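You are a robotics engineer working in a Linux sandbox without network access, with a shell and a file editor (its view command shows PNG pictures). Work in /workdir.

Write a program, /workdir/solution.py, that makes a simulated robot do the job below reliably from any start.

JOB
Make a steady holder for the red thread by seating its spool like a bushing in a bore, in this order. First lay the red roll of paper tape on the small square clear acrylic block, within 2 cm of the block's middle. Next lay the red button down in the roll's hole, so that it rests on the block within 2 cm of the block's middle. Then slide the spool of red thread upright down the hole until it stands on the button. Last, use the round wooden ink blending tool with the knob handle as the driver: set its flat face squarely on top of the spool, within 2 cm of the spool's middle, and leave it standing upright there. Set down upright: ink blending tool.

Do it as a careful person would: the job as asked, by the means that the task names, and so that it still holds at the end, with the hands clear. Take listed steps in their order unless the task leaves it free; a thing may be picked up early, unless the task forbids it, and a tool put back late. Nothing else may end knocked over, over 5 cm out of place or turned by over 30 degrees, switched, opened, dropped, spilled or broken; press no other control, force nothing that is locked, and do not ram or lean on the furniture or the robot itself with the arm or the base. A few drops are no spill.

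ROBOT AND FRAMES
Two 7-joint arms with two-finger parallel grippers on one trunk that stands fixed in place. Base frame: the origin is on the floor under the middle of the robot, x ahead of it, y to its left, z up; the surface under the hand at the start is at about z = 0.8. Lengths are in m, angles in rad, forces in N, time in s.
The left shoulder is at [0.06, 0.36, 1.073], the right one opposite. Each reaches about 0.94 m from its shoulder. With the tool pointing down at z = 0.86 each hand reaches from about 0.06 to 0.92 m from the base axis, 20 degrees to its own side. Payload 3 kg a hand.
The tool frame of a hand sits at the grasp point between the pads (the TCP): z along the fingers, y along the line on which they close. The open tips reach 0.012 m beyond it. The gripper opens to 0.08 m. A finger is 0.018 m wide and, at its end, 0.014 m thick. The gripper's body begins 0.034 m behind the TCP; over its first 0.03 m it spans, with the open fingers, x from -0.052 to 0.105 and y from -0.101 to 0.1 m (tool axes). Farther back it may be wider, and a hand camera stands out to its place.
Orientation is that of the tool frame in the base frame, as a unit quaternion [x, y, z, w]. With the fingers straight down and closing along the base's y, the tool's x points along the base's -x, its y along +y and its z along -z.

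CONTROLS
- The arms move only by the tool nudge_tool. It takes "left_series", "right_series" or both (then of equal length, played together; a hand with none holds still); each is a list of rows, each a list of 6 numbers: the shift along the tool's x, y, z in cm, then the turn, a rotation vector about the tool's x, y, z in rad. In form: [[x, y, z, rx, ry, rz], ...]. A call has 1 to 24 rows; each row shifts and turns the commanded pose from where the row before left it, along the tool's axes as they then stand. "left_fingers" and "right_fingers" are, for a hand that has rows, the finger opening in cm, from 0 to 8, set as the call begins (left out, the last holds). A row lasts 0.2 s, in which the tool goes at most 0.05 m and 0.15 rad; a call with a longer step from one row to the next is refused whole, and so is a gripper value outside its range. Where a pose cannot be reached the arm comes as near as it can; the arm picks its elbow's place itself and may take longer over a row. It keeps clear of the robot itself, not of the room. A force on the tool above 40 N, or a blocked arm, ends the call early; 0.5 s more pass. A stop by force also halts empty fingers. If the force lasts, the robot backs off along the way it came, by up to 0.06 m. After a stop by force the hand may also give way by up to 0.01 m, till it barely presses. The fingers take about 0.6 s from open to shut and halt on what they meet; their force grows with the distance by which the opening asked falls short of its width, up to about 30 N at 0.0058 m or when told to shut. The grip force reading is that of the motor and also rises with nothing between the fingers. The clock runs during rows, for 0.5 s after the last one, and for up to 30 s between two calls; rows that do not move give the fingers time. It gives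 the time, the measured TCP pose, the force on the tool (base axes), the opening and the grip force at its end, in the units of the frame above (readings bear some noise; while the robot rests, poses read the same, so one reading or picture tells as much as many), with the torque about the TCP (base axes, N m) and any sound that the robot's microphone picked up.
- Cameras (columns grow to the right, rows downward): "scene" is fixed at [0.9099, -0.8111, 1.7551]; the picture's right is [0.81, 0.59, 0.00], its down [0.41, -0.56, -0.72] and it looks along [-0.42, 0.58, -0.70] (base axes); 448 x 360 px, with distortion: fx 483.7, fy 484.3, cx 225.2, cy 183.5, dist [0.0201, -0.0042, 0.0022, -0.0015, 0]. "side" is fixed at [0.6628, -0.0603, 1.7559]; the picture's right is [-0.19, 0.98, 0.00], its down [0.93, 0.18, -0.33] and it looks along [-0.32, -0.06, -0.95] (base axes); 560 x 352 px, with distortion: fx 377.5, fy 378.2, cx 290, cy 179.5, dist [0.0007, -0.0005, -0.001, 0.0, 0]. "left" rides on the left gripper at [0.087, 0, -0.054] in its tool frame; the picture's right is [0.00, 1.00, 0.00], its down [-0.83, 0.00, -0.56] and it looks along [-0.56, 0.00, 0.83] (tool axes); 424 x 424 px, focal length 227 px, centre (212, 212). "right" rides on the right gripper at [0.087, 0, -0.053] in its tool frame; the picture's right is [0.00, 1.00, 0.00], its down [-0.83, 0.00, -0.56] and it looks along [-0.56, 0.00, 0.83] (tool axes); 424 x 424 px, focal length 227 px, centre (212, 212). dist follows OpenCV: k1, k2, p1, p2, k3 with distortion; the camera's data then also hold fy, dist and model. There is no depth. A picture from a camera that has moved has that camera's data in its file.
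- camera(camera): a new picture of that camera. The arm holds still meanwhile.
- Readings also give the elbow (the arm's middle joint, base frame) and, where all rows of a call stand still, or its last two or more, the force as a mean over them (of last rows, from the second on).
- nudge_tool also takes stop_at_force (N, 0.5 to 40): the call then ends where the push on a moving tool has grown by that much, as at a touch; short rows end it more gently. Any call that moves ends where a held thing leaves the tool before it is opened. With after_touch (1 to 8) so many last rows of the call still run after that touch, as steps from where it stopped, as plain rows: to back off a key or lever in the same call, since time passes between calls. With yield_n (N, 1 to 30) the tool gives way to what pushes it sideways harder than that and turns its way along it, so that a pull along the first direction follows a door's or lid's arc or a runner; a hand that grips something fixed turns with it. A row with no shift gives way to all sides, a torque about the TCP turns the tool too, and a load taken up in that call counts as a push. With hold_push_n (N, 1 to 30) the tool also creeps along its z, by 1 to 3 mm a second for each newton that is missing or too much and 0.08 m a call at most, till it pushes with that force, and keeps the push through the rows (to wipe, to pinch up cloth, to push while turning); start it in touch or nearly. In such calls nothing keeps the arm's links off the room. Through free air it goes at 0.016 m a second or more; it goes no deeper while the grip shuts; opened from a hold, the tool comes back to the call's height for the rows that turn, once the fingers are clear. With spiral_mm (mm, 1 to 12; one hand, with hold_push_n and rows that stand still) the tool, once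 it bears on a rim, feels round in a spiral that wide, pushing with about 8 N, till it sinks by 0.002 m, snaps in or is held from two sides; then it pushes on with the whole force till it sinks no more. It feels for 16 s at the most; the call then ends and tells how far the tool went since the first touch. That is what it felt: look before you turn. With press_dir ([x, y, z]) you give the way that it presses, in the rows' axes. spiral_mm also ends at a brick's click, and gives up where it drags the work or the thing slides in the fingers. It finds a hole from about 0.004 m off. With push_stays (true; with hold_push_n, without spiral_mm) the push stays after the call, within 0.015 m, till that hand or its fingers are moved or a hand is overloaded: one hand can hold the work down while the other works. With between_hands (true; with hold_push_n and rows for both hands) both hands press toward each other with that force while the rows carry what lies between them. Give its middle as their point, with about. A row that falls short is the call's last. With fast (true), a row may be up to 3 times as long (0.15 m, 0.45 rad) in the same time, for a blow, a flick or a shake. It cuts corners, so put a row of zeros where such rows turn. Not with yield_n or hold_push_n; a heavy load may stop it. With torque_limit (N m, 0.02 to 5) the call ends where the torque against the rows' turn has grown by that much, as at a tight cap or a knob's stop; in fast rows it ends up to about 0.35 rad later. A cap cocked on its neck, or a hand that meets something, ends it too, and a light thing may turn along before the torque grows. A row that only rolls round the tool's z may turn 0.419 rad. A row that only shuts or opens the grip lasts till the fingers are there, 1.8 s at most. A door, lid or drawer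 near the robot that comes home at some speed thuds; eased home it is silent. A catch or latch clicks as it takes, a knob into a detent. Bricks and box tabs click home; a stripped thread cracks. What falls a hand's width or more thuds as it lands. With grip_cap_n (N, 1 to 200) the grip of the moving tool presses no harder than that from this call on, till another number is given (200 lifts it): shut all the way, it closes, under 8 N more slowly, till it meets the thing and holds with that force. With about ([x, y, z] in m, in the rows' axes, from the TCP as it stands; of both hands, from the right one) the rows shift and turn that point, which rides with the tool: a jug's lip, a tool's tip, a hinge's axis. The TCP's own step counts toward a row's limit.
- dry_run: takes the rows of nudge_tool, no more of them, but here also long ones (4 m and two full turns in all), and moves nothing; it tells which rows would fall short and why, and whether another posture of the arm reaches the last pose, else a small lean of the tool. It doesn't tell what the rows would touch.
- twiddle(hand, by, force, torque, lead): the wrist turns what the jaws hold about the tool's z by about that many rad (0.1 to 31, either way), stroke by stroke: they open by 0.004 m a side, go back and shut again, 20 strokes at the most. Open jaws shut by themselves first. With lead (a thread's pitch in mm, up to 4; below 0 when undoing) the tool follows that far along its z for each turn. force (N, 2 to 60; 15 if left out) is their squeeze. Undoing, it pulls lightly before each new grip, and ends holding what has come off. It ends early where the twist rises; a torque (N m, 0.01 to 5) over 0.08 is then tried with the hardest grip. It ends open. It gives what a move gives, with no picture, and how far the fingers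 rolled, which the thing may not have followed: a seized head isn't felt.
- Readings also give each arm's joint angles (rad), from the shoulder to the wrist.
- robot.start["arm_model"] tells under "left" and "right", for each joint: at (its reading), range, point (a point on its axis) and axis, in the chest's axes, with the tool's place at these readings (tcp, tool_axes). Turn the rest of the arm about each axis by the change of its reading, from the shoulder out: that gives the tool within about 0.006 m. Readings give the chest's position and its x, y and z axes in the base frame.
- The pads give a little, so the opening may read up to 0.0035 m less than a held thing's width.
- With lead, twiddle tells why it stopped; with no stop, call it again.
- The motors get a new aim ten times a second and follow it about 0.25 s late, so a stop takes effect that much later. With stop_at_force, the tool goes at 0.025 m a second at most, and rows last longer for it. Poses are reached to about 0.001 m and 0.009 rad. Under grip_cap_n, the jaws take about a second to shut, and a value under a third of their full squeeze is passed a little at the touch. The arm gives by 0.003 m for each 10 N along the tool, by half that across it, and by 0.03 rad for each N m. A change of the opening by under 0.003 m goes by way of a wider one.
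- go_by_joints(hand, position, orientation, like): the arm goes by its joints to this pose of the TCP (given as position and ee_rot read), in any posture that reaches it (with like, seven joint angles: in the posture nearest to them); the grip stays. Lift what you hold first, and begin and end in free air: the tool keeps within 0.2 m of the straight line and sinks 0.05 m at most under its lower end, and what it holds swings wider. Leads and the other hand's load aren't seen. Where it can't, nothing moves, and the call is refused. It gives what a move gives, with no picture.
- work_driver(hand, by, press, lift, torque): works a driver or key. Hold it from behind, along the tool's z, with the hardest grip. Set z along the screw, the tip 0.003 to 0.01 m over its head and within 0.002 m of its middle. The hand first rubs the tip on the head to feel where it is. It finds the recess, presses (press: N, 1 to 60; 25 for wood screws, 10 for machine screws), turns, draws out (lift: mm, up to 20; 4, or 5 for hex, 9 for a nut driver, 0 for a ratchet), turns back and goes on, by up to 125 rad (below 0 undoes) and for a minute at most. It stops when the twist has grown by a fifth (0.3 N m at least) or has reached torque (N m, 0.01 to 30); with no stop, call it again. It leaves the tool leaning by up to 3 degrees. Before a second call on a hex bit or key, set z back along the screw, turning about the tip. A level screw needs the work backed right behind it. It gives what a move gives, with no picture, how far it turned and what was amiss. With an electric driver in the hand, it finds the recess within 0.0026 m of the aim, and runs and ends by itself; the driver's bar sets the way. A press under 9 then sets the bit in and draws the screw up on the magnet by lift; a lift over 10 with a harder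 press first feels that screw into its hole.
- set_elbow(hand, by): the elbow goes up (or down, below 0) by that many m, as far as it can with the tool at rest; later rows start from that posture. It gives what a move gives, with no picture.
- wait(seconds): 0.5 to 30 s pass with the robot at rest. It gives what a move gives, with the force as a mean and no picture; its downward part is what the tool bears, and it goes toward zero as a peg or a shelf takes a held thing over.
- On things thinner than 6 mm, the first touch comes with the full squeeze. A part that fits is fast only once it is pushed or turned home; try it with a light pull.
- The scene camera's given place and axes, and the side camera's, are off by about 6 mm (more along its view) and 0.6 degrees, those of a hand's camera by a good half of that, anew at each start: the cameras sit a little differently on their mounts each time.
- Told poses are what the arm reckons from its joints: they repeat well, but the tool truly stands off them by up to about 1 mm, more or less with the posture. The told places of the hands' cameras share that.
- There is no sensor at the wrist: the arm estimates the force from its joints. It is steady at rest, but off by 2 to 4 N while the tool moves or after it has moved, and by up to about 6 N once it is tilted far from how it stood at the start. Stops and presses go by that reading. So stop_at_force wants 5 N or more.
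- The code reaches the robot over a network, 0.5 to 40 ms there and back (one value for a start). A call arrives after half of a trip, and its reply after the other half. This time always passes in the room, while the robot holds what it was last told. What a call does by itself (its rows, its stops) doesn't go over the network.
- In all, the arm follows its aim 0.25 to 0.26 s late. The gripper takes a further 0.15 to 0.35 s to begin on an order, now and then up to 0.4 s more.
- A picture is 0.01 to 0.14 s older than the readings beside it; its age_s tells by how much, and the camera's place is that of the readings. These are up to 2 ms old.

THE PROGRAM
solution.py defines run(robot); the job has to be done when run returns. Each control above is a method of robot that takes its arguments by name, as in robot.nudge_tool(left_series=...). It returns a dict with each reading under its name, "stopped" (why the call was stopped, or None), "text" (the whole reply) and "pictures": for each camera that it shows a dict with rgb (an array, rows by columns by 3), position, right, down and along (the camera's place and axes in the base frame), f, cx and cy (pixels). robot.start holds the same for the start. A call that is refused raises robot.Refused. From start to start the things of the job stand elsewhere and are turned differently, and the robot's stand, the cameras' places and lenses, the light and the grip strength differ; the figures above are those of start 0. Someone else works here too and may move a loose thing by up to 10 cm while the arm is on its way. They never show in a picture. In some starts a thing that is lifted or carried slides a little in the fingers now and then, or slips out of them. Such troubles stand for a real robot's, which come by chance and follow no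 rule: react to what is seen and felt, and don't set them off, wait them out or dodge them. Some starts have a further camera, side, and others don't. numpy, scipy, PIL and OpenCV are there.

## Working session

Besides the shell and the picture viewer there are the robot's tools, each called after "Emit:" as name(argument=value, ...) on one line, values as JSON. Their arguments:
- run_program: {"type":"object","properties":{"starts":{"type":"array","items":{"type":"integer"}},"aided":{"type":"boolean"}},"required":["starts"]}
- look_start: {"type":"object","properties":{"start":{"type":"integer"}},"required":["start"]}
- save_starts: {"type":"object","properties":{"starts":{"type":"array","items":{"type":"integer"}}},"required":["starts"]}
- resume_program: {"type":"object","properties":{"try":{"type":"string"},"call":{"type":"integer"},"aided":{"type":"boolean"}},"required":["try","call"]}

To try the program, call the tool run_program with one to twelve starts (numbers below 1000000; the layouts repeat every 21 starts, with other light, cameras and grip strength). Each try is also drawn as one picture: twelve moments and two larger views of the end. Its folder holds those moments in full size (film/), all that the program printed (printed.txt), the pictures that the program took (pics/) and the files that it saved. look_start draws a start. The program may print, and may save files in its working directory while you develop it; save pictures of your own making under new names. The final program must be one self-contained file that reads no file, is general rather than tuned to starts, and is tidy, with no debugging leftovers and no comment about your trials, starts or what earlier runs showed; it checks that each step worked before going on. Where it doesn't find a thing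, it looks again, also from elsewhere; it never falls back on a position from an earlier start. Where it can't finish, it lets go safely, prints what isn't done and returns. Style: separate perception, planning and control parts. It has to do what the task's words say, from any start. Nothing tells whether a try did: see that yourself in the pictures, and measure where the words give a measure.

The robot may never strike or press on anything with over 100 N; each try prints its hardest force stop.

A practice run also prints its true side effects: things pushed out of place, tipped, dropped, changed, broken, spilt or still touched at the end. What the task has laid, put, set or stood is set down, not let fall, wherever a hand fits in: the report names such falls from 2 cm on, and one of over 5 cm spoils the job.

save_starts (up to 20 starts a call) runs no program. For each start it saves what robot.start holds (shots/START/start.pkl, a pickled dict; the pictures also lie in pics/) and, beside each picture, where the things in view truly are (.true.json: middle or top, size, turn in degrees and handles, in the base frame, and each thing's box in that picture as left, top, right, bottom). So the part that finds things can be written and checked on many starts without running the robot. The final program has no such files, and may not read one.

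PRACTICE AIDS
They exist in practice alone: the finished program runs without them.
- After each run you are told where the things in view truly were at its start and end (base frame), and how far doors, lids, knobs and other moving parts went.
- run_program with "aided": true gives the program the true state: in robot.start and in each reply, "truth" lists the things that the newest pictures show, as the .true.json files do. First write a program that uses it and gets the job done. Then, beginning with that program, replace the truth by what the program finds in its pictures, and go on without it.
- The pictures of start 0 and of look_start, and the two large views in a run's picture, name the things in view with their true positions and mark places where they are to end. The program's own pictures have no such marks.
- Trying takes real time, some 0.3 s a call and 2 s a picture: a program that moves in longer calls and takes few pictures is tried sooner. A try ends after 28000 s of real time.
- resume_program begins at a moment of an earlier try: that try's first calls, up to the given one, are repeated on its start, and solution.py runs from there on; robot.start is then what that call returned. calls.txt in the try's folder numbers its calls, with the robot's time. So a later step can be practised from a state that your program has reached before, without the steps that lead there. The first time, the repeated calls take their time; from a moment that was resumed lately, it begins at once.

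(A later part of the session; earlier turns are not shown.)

```bash
cd /workdir; ls; ls src dev dev/src_v5; wc -l src/* dev/src_v5/*; cat dev/f4.py
```

```text
__pycache__
dev
pics
runs
shots
solution.py
src
start0
dev:
a.png
b.png
base.py
brief.sh
build.sh
cam.py
cands.json
cands.py
clean.py
collect.py
crop.py
data.py
e1.py
e10.py
e11.py
e12.py
e13.py
e14.py
e15.py
e16.py
e17.py
e18.py
e19.py
e2.py
e20.py
e21.py
e22.py
e23.py
e24.py
e3.py
e4.py
e5.py
e6.py
e60.py
e61.py
e7.py
e70.py
e71.py
e72.py
e73.py
e74.py
e75.py
e76.py
e77.py
e78.py
e79.py
e8.py
e80.py
e9.py
ed.py
f1.py
f2.py
f3.py
f4.py
harness.py
ins.py
lab.py
lib.py
m0.png
m3.png
mont.py
r.txt
s.png
s.txt
sc.png
sd.png
seat.sh
sheet.png
sheet.py
short.sh
showlog.py
solution_v3.py
solution_v4.py
solution_v5.py
sp.py
src_v1
src_v2
src_v5
t.txt
t1.py
t10.py
t11.py
t12.py
t13.py
t14.py
t15.py
t16.py
t17.py
t18.py
t2.py
t20.py
t21.py
t22.py
t23.py
t3.py
t4.py
t5.py
t50.py
t51.py
t52.py
t53.py
t54.py
t55.py
t56.py
t6.py
t7.py
t70.py
t8.py
t9.py
tile.py
x.sh
y.sh

dev/src_v5:
00_head.py
10_things.py
20_perception.py
30_planning.py
40_control.py
50_bench.py
60_job.py
90_debug.py

src:
00_head.py
10_things.py
20_perception.py
30_planning.py
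40_control.py
50_bench.py
55_fitter.py
60_job.py
90_debug.py
    49 src/00_head.py
   174 src/10_things.py
   496 src/20_perception.py
   364 src/30_planning.py
   213 src/40_control.py
   320 src/50_bench.py
   165 src/55_fitter.py
   215 src/60_job.py
   112 src/90_debug.py
    49 dev/src_v5/00_head.py
   148 dev/src_v5/10_things.py
   481 dev/src_v5/20_perception.py
   328 dev/src_v5/30_planning.py
   164 dev/src_v5/40_control.py
   320 dev/src_v5/50_bench.py
   222 dev/src_v5/60_job.py
   101 dev/src_v5/90_debug.py
  3921 total
R=np.radians
def find(L,name,red=False):
    return np.array(next(t['centre'] for t in L.robot.start['truth'] if t['name']==name and not(red and t['yaw']==-90)))
def pick(L,name,c,z,opening,turn=0.0):
    c,t=L.over(name,c,turn,0.92,opening) if name!='button' else (c,None); arm=L.arm
    h=arm.reach.heading(c,turn); arm.travel(Pose(at_height(c,z+0.01),h),0.92,opening); L.exact(Pose(at_height(c,z),h)); arm.set_opening(0); log(name,arm.opening); arm.move(arm.aim.at_least(0.95))
def onblock(L,button):
    arm=L.arm; b=find(L,'small acrylic block'); pick(L,'roll',L.r,0.819,0.056); h=arm.reach.heading(b,0)
    arm.travel(Pose(at_height(b,0.838),h),0.95); arm.lower(0.833,0.004,1.2*MM); arm.set_opening(0.056); arm.move(arm.aim.at_least(0.92)); L.r=b; L.base=0.814
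    if button:
        pick(L,'button',find(L,'button',True),0.8132,0.034); arm.travel(Pose(at_height(b,0.86),h),0.95); L.exact(Pose(at_height(b,0.843),h)); arm.set_opening(0.034); arm.move(arm.aim.at_least(0.92))
def push(L,F,du,tag):
    arm=L.arm; dz=np.clip((F-arm.force[2])/3500,-0.002,0.0025)
    st=arm.play([arm.aim.moved(du*L.u-dz*UP)]); L.rep(tag); return st or L.tilt>40 or L.tilt==0
def trial(L,rel,diff,block,tool):
    if block: onblock(L,tool)
    L.centre_roll(0,rel); L.take_spool(0.041,diff=diff); L.land(-0.0009,R(9.5)); L.release(); arm=L.arm
    a=R(L.tilt); x=0.0429*np.sin(a)-0.01375*np.cos(a); top=0.0429*np.cos(a)+0.01375*np.sin(a)
    if tool:
        arm.move(arm.aim.at_least(0.93)); pick(L,'tool',find(L,'ink blending tool'),0.854,0.04,1.0); L.load=Body(SPOOL,np.array([0,0,0.054])); L.head=L.d; x+=0.006
        arm.move(L.pose(x,top+0.03,0)); L.exact(L.pose(x,top+0.005,0)); arm.lower(arm.tcp[2]-0.005,0.006,1.2*MM); L.rep('touch')
    else: L.finger(x-0.007,top,np.pi/2)
    for k in range(10):
        if L.tilt>=21: break
        push(L,4,min(0.003,0.0007*(22-L.tilt)),'drag')
    for f in (8,12,14,16,18,20,24,26,26):
        if push(L,f,np.clip(0.0004*(26-L.tilt),-0.001,0.0006),f'F{f}') or L.depth>4.5: break
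    print('rel',L.rel,L.state())
    if L.depth>3:
        for k in range(18):
            if push(L,31,-0.0016,'right') or L.tilt<3: break
    arm.move(arm.aim.moved(0.02*UP)); L.rep('up'); print(L.state())
def run(robot):
    L=Lab(robot); A=(54,-155,0,0); B=(54,None,0,0); C=(None,None,1,1); D=(None,None,0,1); E=(None,None,1,0)
    a={131:A,11:A,32:A,13:B,3:B,17:C,14:C,30:C,38:(54,-155,1,1),19:D,34:D,35:E}[L.n]
    print(a); trial(L,*a)
```

```bash
cd /workdir; for s in 19 34 17 30 38; do echo "=== $s"; cat runs/067_start$s/log.txt | cut -c1-220; done
```

```text
=== 19
roll | | F 2 -3 0 | r -0,0 y-78 t0 w 52.2
w 0.027 load [ 0.0001 -0.      0.0413]
land | -1.3 0.3 2.9 | F 2 -1 -2 | r 1,1 y-78 t0 sp t9 x-2.0 v-1 h-0.2 y21 w 26.6
released | -0.5 -0.4 42.8 | F 1 -1 -2 | r 1,1 y-78 t0 sp t14 x-1.6 v-1 h-0.8 y21 w 43.6
tool 0.0194
touch | 2.9 -0.2 44.2 | F 1 -1 0 | r 1,1 y-78 t0 sp t13 x-1.3 v-1 h-0.9 y22 w 19.4
drag | 5.9 -0.6 44.1 | F 2 -1 2 | r 1,1 y-78 t0 sp t17 x-1.8 v-0 h-0.5 y22 w 19.4
drag | 9.5 -0.5 43.2 | F 0 -1 5 | r 1,1 y-78 t0 sp t22 x-2.2 v-1 h-0.9 y23 w 19.4
F8 | 9.6 -0.2 43.0 | F 1 -2 6 | r 1,1 y-78 t0 sp t22 x-2.2 v-1 h-1.9 y23 w 19.4
F12 | 9.7 -0.6 42.8 | F 1 -3 9 | r 1,1 y-78 t0 sp t22 x-2.2 v-1 h-1.9 y23 w 19.4
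F14 | 10.8 -0.7 42.4 | F 2 -4 12 | r 1,1 y-78 t0 sp t23 x-1.7 v-0 h-1.7 y23 w 19.4
F16 | 11.7 -1.0 42.1 | F 1 -4 13 | r 1,1 y-78 t0 sp t24 x-2.0 v-0 h-2.6 y24 w 19.4
F18 | 11.6 -1.9 41.0 | F 2 -1 13 | r -0,0 y-78 t0 sp t25 x-1.0 v-1 h-3.4 y24 w 19.4
F20 | 12.4 -1.5 39.3 | F 1 -2 15 | r -0,0 y-78 t0 sp t26 x-1.0 v-2 h-4.3 y24 w 19.4
F24 | 12.4 -1.8 36.2 | F 3 -3 13 | r -0,0 y-78 t0 sp t30 x-1.4 v-1 h-6.6 y25 w 19.4
right | 10.3 -1.1 33.0 | F 3 -1 13 | r -0,0 y-78 t0 sp t34 x-1.3 v-2 h-7.8 y26 w 19.4
right | 8.1 -1.7 32.7 | F 2 0 16 | r -0,0 y-78 t1 sp t35 x-1.2 v-3 h-7.6 y26 w 19.4
right | 8.7 0.8 22.4 | F 1 0 1 | r 7,-0 y-82 t30 sp t64 x-1.9 v-2 h1.6 y38 w 19.4
up | 7.8 0.0 43.2 | F 2 -2 -1 | r -1,1 y-79 t0 sp t33 x-1.5 v-3 h-8.0 y25 w 19.4
=== 34
roll | | F -2 0 0 | r 0,1 y54 t0 w 52.0
w 0.0268 load [ 0.0002 -0.0001  0.04  ]
land | -0.6 0.4 0.1 | F 1 0 0 | r 0,1 y55 t0 sp t9 x-1.4 v-0 h-0.2 y49 w 26.8
released | -0.4 -0.1 40.1 | F -2 0 -1 | r 0,1 y55 t0 sp t9 x-1.4 v-1 h-0.2 y49 w 43.8
tool 0.019
touch | -1.3 -0.3 42.7 | F -2 0 0 | r 0,1 y55 t0 sp t5 x-0.9 v-1 h-0.4 y49 w 19.0
drag | 1.2 0.2 42.6 | F -2 0 3 | r 0,1 y55 t0 sp t6 x-0.2 v-0 h-0.3 y49 w 19.0
drag | 3.7 0.3 42.2 | F -2 0 3 | r 0,1 y55 t0 sp t7 x-0.6 v-0 h-0.3 y49 w 19.0
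drag | 7.5 0.1 41.9 | F -2 2 2 | r 0,1 y55 t0 sp t10 x-0.7 v-1 h-1.1 y49 w 19.0
drag | 10.7 0.7 41.2 | F -1 1 5 | r 0,1 y55 t0 sp t11 x-1.1 v-0 h-1.1 y49 w 19.0
drag | 13.9 -0.1 41.2 | F -2 1 4 | r 0,1 y55 t0 sp t15 x-1.6 v-1 h-0.7 y49 w 19.0
drag | 16.4 0.2 41.0 | F -2 0 3 | r 0,1 y55 t0 sp t18 x-1.6 v-1 h-1.4 y49 w 19.0
drag | 19.5 -0.2 40.9 | F -2 0 3 | r 0,1 y55 t0 sp t21 x-0.7 v-1 h-1.0 y49 w 19.0
F8 | 20.5 0.5 40.2 | F -1 -1 4 | r 0,1 y55 t0 sp t22 x-1.0 v-1 h-0.9 y49 w 19.0
F12 | 20.7 0.6 39.5 | F 0 0 7 | r 0,1 y55 t0 sp t21 x-1.7 v-0 h-1.0 y49 w 19.0
F14 | 21.1 0.7 38.5 | F 0 0 10 | r 0,0 y55 t0 sp t17 x-1.3 v1 h-1.5 y48 w 19.0
F16 | 22.0 1.0 38.0 | F 2 -1 14 | r 0,1 y55 t0 sp t18 x-1.6 v-0 h-1.4 y48 w 19.0
F18 | 22.6 1.4 37.8 | F 3 -1 16 | r 0,1 y55 t0 sp t18 x-1.6 v-0 h-1.4 y49 w 19.0
F20 | 23.7 1.4 37.3 | F 3 0 17 | r 0,1 y55 t0 sp t19 x-2.0 v-0 h-1.3 y49 w 19.0
F24 | 25.2 2.1 36.1 | F 4 1 18 | r 0,0 y55 t0 sp t20 x-2.3 v1 h-2.2 y49 w 19.0
F26 | 25.7 3.5 35.2 | F 5 2 21 | r -1,0 y55 t1 sp t21 x-1.7 v1 h-3.0 y49 w 19.2
F26 | 26.3 4.1 34.4 | F 6 3 22 | r -1,0 y55 t1 sp t21 x-1.7 v1 h-3.0 y49 w 19.2
right | 25.8 3.2 32.6 | F 7 0 24 | r -1,0 y55 t0 sp t21 x-1.7 v1 h-5.0 y48 w 19.2
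right | 24.1 3.4 30.7 | F 7 1 23 | r -2,0 y55 t0 sp t20 x-1.3 v1 h-7.2 y48 w 19.2
right | 22.6 3.5 28.0 | F 6 1 21 | r -2,0 y55 t0 sp t19 x-1.0 v1 h-10.3 y48 w 19.2
right | 20.1 3.5 26.2 | F 7 2 25 | r -3,0 y55 t0 sp t18 x-0.6 v1 h-11.4 y48 w 19.2
right | 17.8 3.7 25.5 | F 5 1 27 | r -3,0 y55 t0 sp t17 x-1.3 v1 h-11.5 y47 w 19.2
right | 15.9 3.4 25.0 | F 3 1 28 | r -3,0 y55 t1 sp t16 x-0.9 v1 h-11.6 y47 w 19.4
right | 14.4 3.1 24.5 | F 3 2 28 | r -4,0 y55 t1 sp t15 x-0.6 v1 h-12.7 y47 w 19.4
right | 12.7 3.7 22.3 | F 2 0 27 | r -4,0 y55 t1 sp t14 x-1.2 v1 h-12.8 y47 w 19.2
right | 10.7 3.5 22.2 | F 3 1 28 | r -5,0 y55 t1 sp t13 x-0.8 v1 h-12.9 y47 w 19.2
right | 9.1 3.9 21.7 | F 3 1 29 | r -5,0 y55 t2 sp t12 x-0.5 v1 h-13.0 y47 w 19.2
right | 7.2 3.8 21.7 | F 3 2 31 | r -6,0 y55 t2 sp t12 x-0.5 v1 h-13.0 y47 w 19.2
right | 5.4 3.9 21.4 | F 3 2 31 | r -6,0 y55 t2 sp t11 x-1.1 v-0 h-13.1 y47 w 19.2
right | 3.9 3.6 21.6 | F 4 1 29 | r -7,-1 y55 t2 sp t10 x0.3 v1 h-13.1 y47 w 19.2
right | 1.7 3.6 21.2 | F 3 2 30 | r -7,-1 y55 t2 sp t9 x-0.4 v1 h-13.2 y47 w 19.2
right | -0.2 3.4 20.9 | F 4 0 30 | r -7,-1 y56 t2 sp t8 x-1.0 v1 h-14.2 y47 w 19.4
right | -2.0 3.6 20.7 | F 3 -1 30 | r -7,-1 y56 t2 sp t7 x-0.6 v1 h-14.3 y47 w 19.4
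right | -3.9 3.4 20.4 | F 3 -1 28 | r -8,-1 y56 t2 sp t5 x0.1 v1 h-14.4 y47 w 19.4
right | -5.7 3.7 20.1 | F 1 0 31 | r -8,0 y56 t1 sp t5 x0.1 v-0 h-14.4 y47 w 19.4
up | -3.2 -0.1 25.5 | F -1 0 0 | r -6,-2 y55 t2 sp t3 x-0.1 v-0 h-14.4 y46 w 19.4
=== 17
roll 0.041
button 0.02
roll | | F 1 2 -1 | r -0,-1 y83 t0 w 52.0
w 0.0267 load [-0.0001  0.      0.0407]
land | -0.9 0.2 -0.1 | F 0 1 -1 | r 1,-1 y84 t1 sp t9 x-1.4 v0 h-0.2 y43 w 26.7
released | -0.7 0.5 39.2 | F 0 2 -1 | r -0,-1 y84 t0 sp t9 x-1.2 v-1 h-0.2 y43 w 43.7
tool 0.019
touch | -1.7 -0.2 43.1 | F 0 1 1 | r 1,-1 y84 t0 sp t7 x-1.5 v-1 h-0.3 y44 w 19.0
drag | 1.6 0.3 43.2 | F -1 1 2 | r 1,-1 y84 t1 sp t9 x-1.2 v-1 h-0.2 y44 w 19.0
drag | 4.2 0.1 42.7 | F -2 2 3 | r 1,-1 y84 t1 sp t9 x-1.2 v-1 h-0.2 y44 w 19.0
drag | 8.0 0.4 42.4 | F -2 2 2 | r 1,-1 y84 t1 sp t10 x-0.6 v-1 h-0.1 y44 w 19.0
drag | 10.2 0.1 42.0 | F -2 2 2 | r 1,-1 y84 t1 sp t11 x-1.0 v-1 h-0.1 y44 w 19.0
drag | 13.3 -0.0 41.6 | F -1 2 2 | r 1,-1 y84 t1 sp t13 x-0.7 v-1 h0.1 y44 w 19.0
drag | 16.9 0.1 40.3 | F 0 1 1 | r 1,-2 y84 t0 sp t15 x-1.6 v0 h-0.7 y44 w 19.0
drag | 19.4 0.0 39.6 | F 1 2 2 | r 1,-2 y84 t0 sp t17 x-2.3 v0 h-0.5 y44 w 19.0
drag | 23.3 0.2 38.7 | F 1 1 0 | r 1,-2 y84 t0 sp t19 x-2.0 v1 h-0.3 y44 w 19.0
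drag | 25.5 0.3 37.8 | F 1 2 1 | r 1,-2 y84 t0 sp t20 x-2.3 v-0 h-1.2 y44 w 19.0
drag | 26.9 0.1 37.2 | F 1 3 2 | r 1,-2 y84 t0 sp t21 x-2.6 v-0 h-1.0 y44 w 19.0
F8 | 27.2 -0.1 36.8 | F 2 3 5 | r 1,-2 y84 t0 sp t21 x-2.6 v-0 h-1.0 y44 w 19.0
F12 | 27.9 -0.3 36.5 | F 3 3 7 | r -0,-2 y84 t0 sp t22 x-2.0 v-0 h-0.9 y44 w 19.0
F14 | 28.9 -0.5 35.6 | F 4 3 10 | r -0,-2 y84 t0 sp t23 x-2.3 v-0 h-1.7 y44 w 19.0
F16 | 29.5 -1.1 34.9 | F 5 3 13 | r -1,-2 y84 t0 sp t24 x-1.7 v-0 h-1.6 y44 w 19.0
F18 | 29.5 -0.6 28.6 | F 2 2 4 | r -15,-2 y85 t0 sp t33 x-1.6 v0 h-1.0 y47 w 19.0
F20 | 28.6 -0.9 25.6 | F 1 1 3 | r -21,-2 y86 t0 sp t37 x-1.9 v0 h-1.1 y48 w 19.0
F24 | 27.9 -0.1 21.8 | F 0 2 0 | r -27,-2 y85 t0 sp t38 x-2.2 v0 h-0.9 y48 w 19.0
F26 | 26.6 -0.4 20.5 | F 1 2 1 | r -29,-2 y85 t2 sp t40 x-3.7 v0 h-0.4 y48 w 19.0
F26 | 26.0 -0.2 16.9 | F 1 1 -1 | r -46,-7 y82 t16 sp t29 x-3.8 v-4 h-5.8 y42 w 19.0
right | 24.3 0.0 14.5 | F 1 1 -1 | r -46,-7 y82 t16 sp t29 x-3.8 v-4 h-5.8 y42 w 19.0
right | 22.2 0.6 12.2 | F 2 1 -2 | r -46,-7 y82 t16 sp t29 x-3.8 v-4 h-5.8 y42 w 19.0
right | 20.3 0.1 9.1 | F 2 1 -1 | r -46,-7 y82 t16 sp t29 x-3.8 v-4 h-5.8 y42 w 19.0
right | 19.5 0.0 6.7 | F 2 1 -1 | r -49,-11 y77 t7 sp t37 x-4.5 v-3 h-8.1 y39 w 19.0
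right | 18.0 0.2 4.4 | F 2 1 -1 | r -50,-12 y77 t8 sp t37 x-3.5 v-3 h-8.1 y40 w 19.0
right | 16.5 0.3 2.3 | F 2 1 -2 | r -55,-13 y79 t7 sp t39 x-4.1 v-3 h-7.7 y42 w 19.0
right | 15.1 -0.3 -0.5 | F 2 0 -2 | r -59,-15 y80 t7 sp t42 x-3.9 v-3 h-7.9 y44 w 19.0
up | 14.6 0.0 18.9 | F 3 0 -2 | r -59,-15 y80 t7 sp t42 x-3.9 v-3 h-7.9 y44 w 19.0
=== 30
roll 0.0392
button 0.0203
roll | | F 2 0 -2 | r -0,0 y60 t0 w 52.2
w 0.0266 load [0.0002 0.0001 0.0404]
land | -1.1 0.2 0.2 | F 0 0 2 | r 1,1 y60 t0 sp t10 x-1.5 v0 h-0.1 y169 w 26.6
released | -1.5 0.8 40.3 | F 2 0 0 | r -0,0 y60 t0 sp t5 x-1.0 v1 h-0.4 y168 w 43.7
tool 0.0189
touch | -4.1 0.2 42.7 | F 1 -1 1 | r 1,1 y60 t0 sp t4 x-1.5 v0 h-0.4 y168 w 18.9
drag | -0.8 0.0 42.5 | F 0 1 2 | r 2,0 y60 t0 sp t5 x-0.5 v-0 h-0.4 y168 w 18.9
drag | 2.4 0.2 42.3 | F -1 0 4 | r 2,0 y60 t1 sp t5 x-0.5 v-0 h-0.4 y168 w 18.9
drag | 5.6 0.2 41.7 | F -2 0 2 | r 3,-1 y60 t1 sp t6 x-0.5 v1 h-0.3 y168 w 18.9
drag | 8.7 0.2 41.7 | F 0 -2 3 | r 3,-1 y60 t1 sp t8 x-1.3 v1 h-0.2 y168 w 18.9
drag | 10.9 -0.0 41.2 | F -1 1 5 | r 3,-0 y60 t1 sp t9 x-1.1 v0 h-0.2 y168 w 18.9
drag | 13.7 -0.0 41.1 | F 0 0 3 | r 3,-0 y60 t1 sp t11 x-1.9 v0 h-0.1 y168 w 18.9
drag | 16.9 -0.0 40.9 | F 0 0 4 | r 3,-0 y60 t2 sp t13 x-1.7 v1 h0.1 y168 w 18.9
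drag | 19.9 -0.1 40.0 | F -1 0 2 | r 3,-1 y60 t0 sp t16 x-1.4 v0 h-0.6 y168 w 18.9
drag | 22.6 0.0 39.9 | F 0 -1 2 | r 3,-1 y60 t0 sp t20 x-2.0 v1 h-0.2 y169 w 18.9
drag | 24.9 -0.0 39.6 | F 1 -1 4 | r 3,-1 y60 t0 sp t22 x-1.3 v0 h-0.9 y169 w 18.9
F8 | 25.0 -0.2 39.1 | F 1 -3 5 | r 3,-1 y60 t0 sp t21 x-2.4 v1 h-1.0 y169 w 18.9
F12 | 25.7 -0.4 37.9 | F 1 -1 6 | r 3,-1 y60 t0 sp t19 x-1.7 v1 h-0.3 y169 w 18.9
F14 | 26.5 -0.6 37.4 | F 3 0 10 | r 3,-1 y60 t0 sp t20 x-2.9 v0 h-1.2 y169 w 18.9
F16 | 27.7 -1.0 36.7 | F 4 0 11 | r 3,-1 y60 t0 sp t21 x-3.2 v0 h-1.0 y169 w 18.9
F18 | 28.7 -1.7 36.1 | F 5 0 15 | r 2,-1 y60 t0 sp t22 x-2.7 v1 h-0.9 y169 w 18.9
F20 | 30.0 -2.0 35.1 | F 4 -1 16 | r 1,-0 y60 t0 sp t23 x-2.6 v-0 h-0.7 y169 w 18.9
F24 | 29.0 -0.8 27.3 | F 2 -1 5 | r -16,2 y59 t1 sp t34 x-2.6 v-0 h-0.8 y172 w 18.9
F26 | 28.1 -0.4 24.3 | F 2 -1 4 | r -21,3 y60 t1 sp t37 x-3.0 v-1 h-1.1 y174 w 18.9
F26 | 26.7 0.5 21.8 | F 2 0 3 | r -26,4 y60 t2 sp t39 x-2.7 v-1 h-0.7 y177 w 18.9
up | 27.2 -0.2 41.0 | F 1 0 -1 | r -26,4 y60 t0 sp t41 x-3.3 v-1 h-0.2 y178 w 18.9
=== 38
roll 0.041
button 0.0198
roll | | F 1 0 0 | r 1,-0 y83 t0 w 52.1
w 0.0268 load [-0.0001 -0.      0.0403]
land | -0.9 -0.5 0.5 | F -1 0 2 | r 1,-0 y83 t0 sp t9 x-1.3 v-1 h0.8 y-72 w 26.8
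released | -0.7 0.1 40.2 | F -1 0 0 | r 1,-0 y83 t0 sp t4 x-1.5 v0 h-0.4 y-72 w 43.7
tool 0.0188
touch | -5.2 -0.0 42.6 | F 0 0 1 | r 1,-0 y83 t0 sp t3 x-1.1 v0 h-0.4 y-72 w 18.8
drag | -1.6 0.3 42.5 | F -1 -1 2 | r 1,-0 y83 t0 sp t2 x-0.7 v0 h-0.4 y-72 w 18.8
drag | 1.0 0.0 42.4 | F -1 0 3 | r 1,-0 y83 t0 sp t2 x-0.7 v0 h-0.4 y-72 w 18.8
drag | 4.8 0.2 42.6 | F -1 0 2 | r 1,-0 y83 t0 sp t2 x-0.7 v0 h-0.4 y-72 w 18.8
drag | 7.1 -0.2 41.9 | F -1 0 3 | r 1,-0 y83 t0 sp t3 x-0.4 v-1 h-0.4 y-72 w 18.8
drag | 10.1 -0.1 41.6 | F -1 0 3 | r 1,-0 y83 t0 sp t3 x-0.4 v-1 h-0.4 y-72 w 18.8
drag | 13.4 0.4 41.6 | F -1 0 3 | r 1,-0 y83 t1 sp t5 x0.3 v1 h-0.4 y-72 w 18.8
drag | 16.4 0.2 40.7 | F -1 0 4 | r 1,-0 y83 t1 sp t7 x-0.5 v1 h-0.3 y-72 w 18.8
drag | 19.4 0.4 40.5 | F -2 1 3 | r 3,-0 y83 t1 sp t9 x-1.9 v-0 h-0.2 y-72 w 18.8
drag | 22.1 0.4 40.1 | F -2 1 3 | r 3,-0 y83 t1 sp t11 x-1.9 v1 h-1.1 y-72 w 18.8
drag | 25.2 -0.2 39.6 | F -2 0 2 | r 2,-1 y82 t0 sp t15 x-0.6 v1 h-0.7 y-72 w 18.8
F8 | 26.1 -0.1 39.3 | F -1 -1 5 | r 2,-1 y82 t0 sp t16 x-0.9 v1 h-0.6 y-72 w 18.8
F12 | 27.0 -0.2 38.3 | F -1 1 6 | r 2,-1 y83 t0 sp t15 x-2.0 v1 h-0.7 y-72 w 18.8
F14 | 28.1 -0.3 37.2 | F 1 1 8 | r 2,-1 y83 t0 sp t14 x-1.6 v1 h-0.8 y-72 w 18.8
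F16 | 29.5 -0.8 36.4 | F 2 2 11 | r 2,-1 y83 t0 sp t16 x-2.4 v1 h-1.6 y-72 w 18.8
F18 | 30.7 -1.0 35.4 | F 4 3 14 | r 0,-1 y83 t0 sp t17 x-1.3 v1 h-1.5 y-72 w 18.8
F20 | 31.7 -1.7 34.8 | F 4 3 15 | r 0,-1 y83 t0 sp t18 x-2.4 v-0 h-1.4 y-72 w 18.8
F24 | 31.2 0.1 26.0 | F 0 0 3 | r -18,-0 y83 t1 sp t30 x-1.5 v0 h-1.6 y-74 w 18.8
F26 | 29.5 -0.1 23.2 | F 0 0 2 | r -24,-1 y83 t1 sp t33 x-1.1 v0 h-1.0 y-75 w 18.8
F26 | 28.4 -0.5 20.6 | F 1 1 2 | r -27,-1 y83 t4 sp t35 x-2.4 v-0 h-1.6 y-75 w 18.8
up | 27.5 -0.1 39.4 | F 0 0 0 | r -26,-1 y83 t0 sp t40 x-1.7 v0 h-0.4 y-76 w 18.8
```

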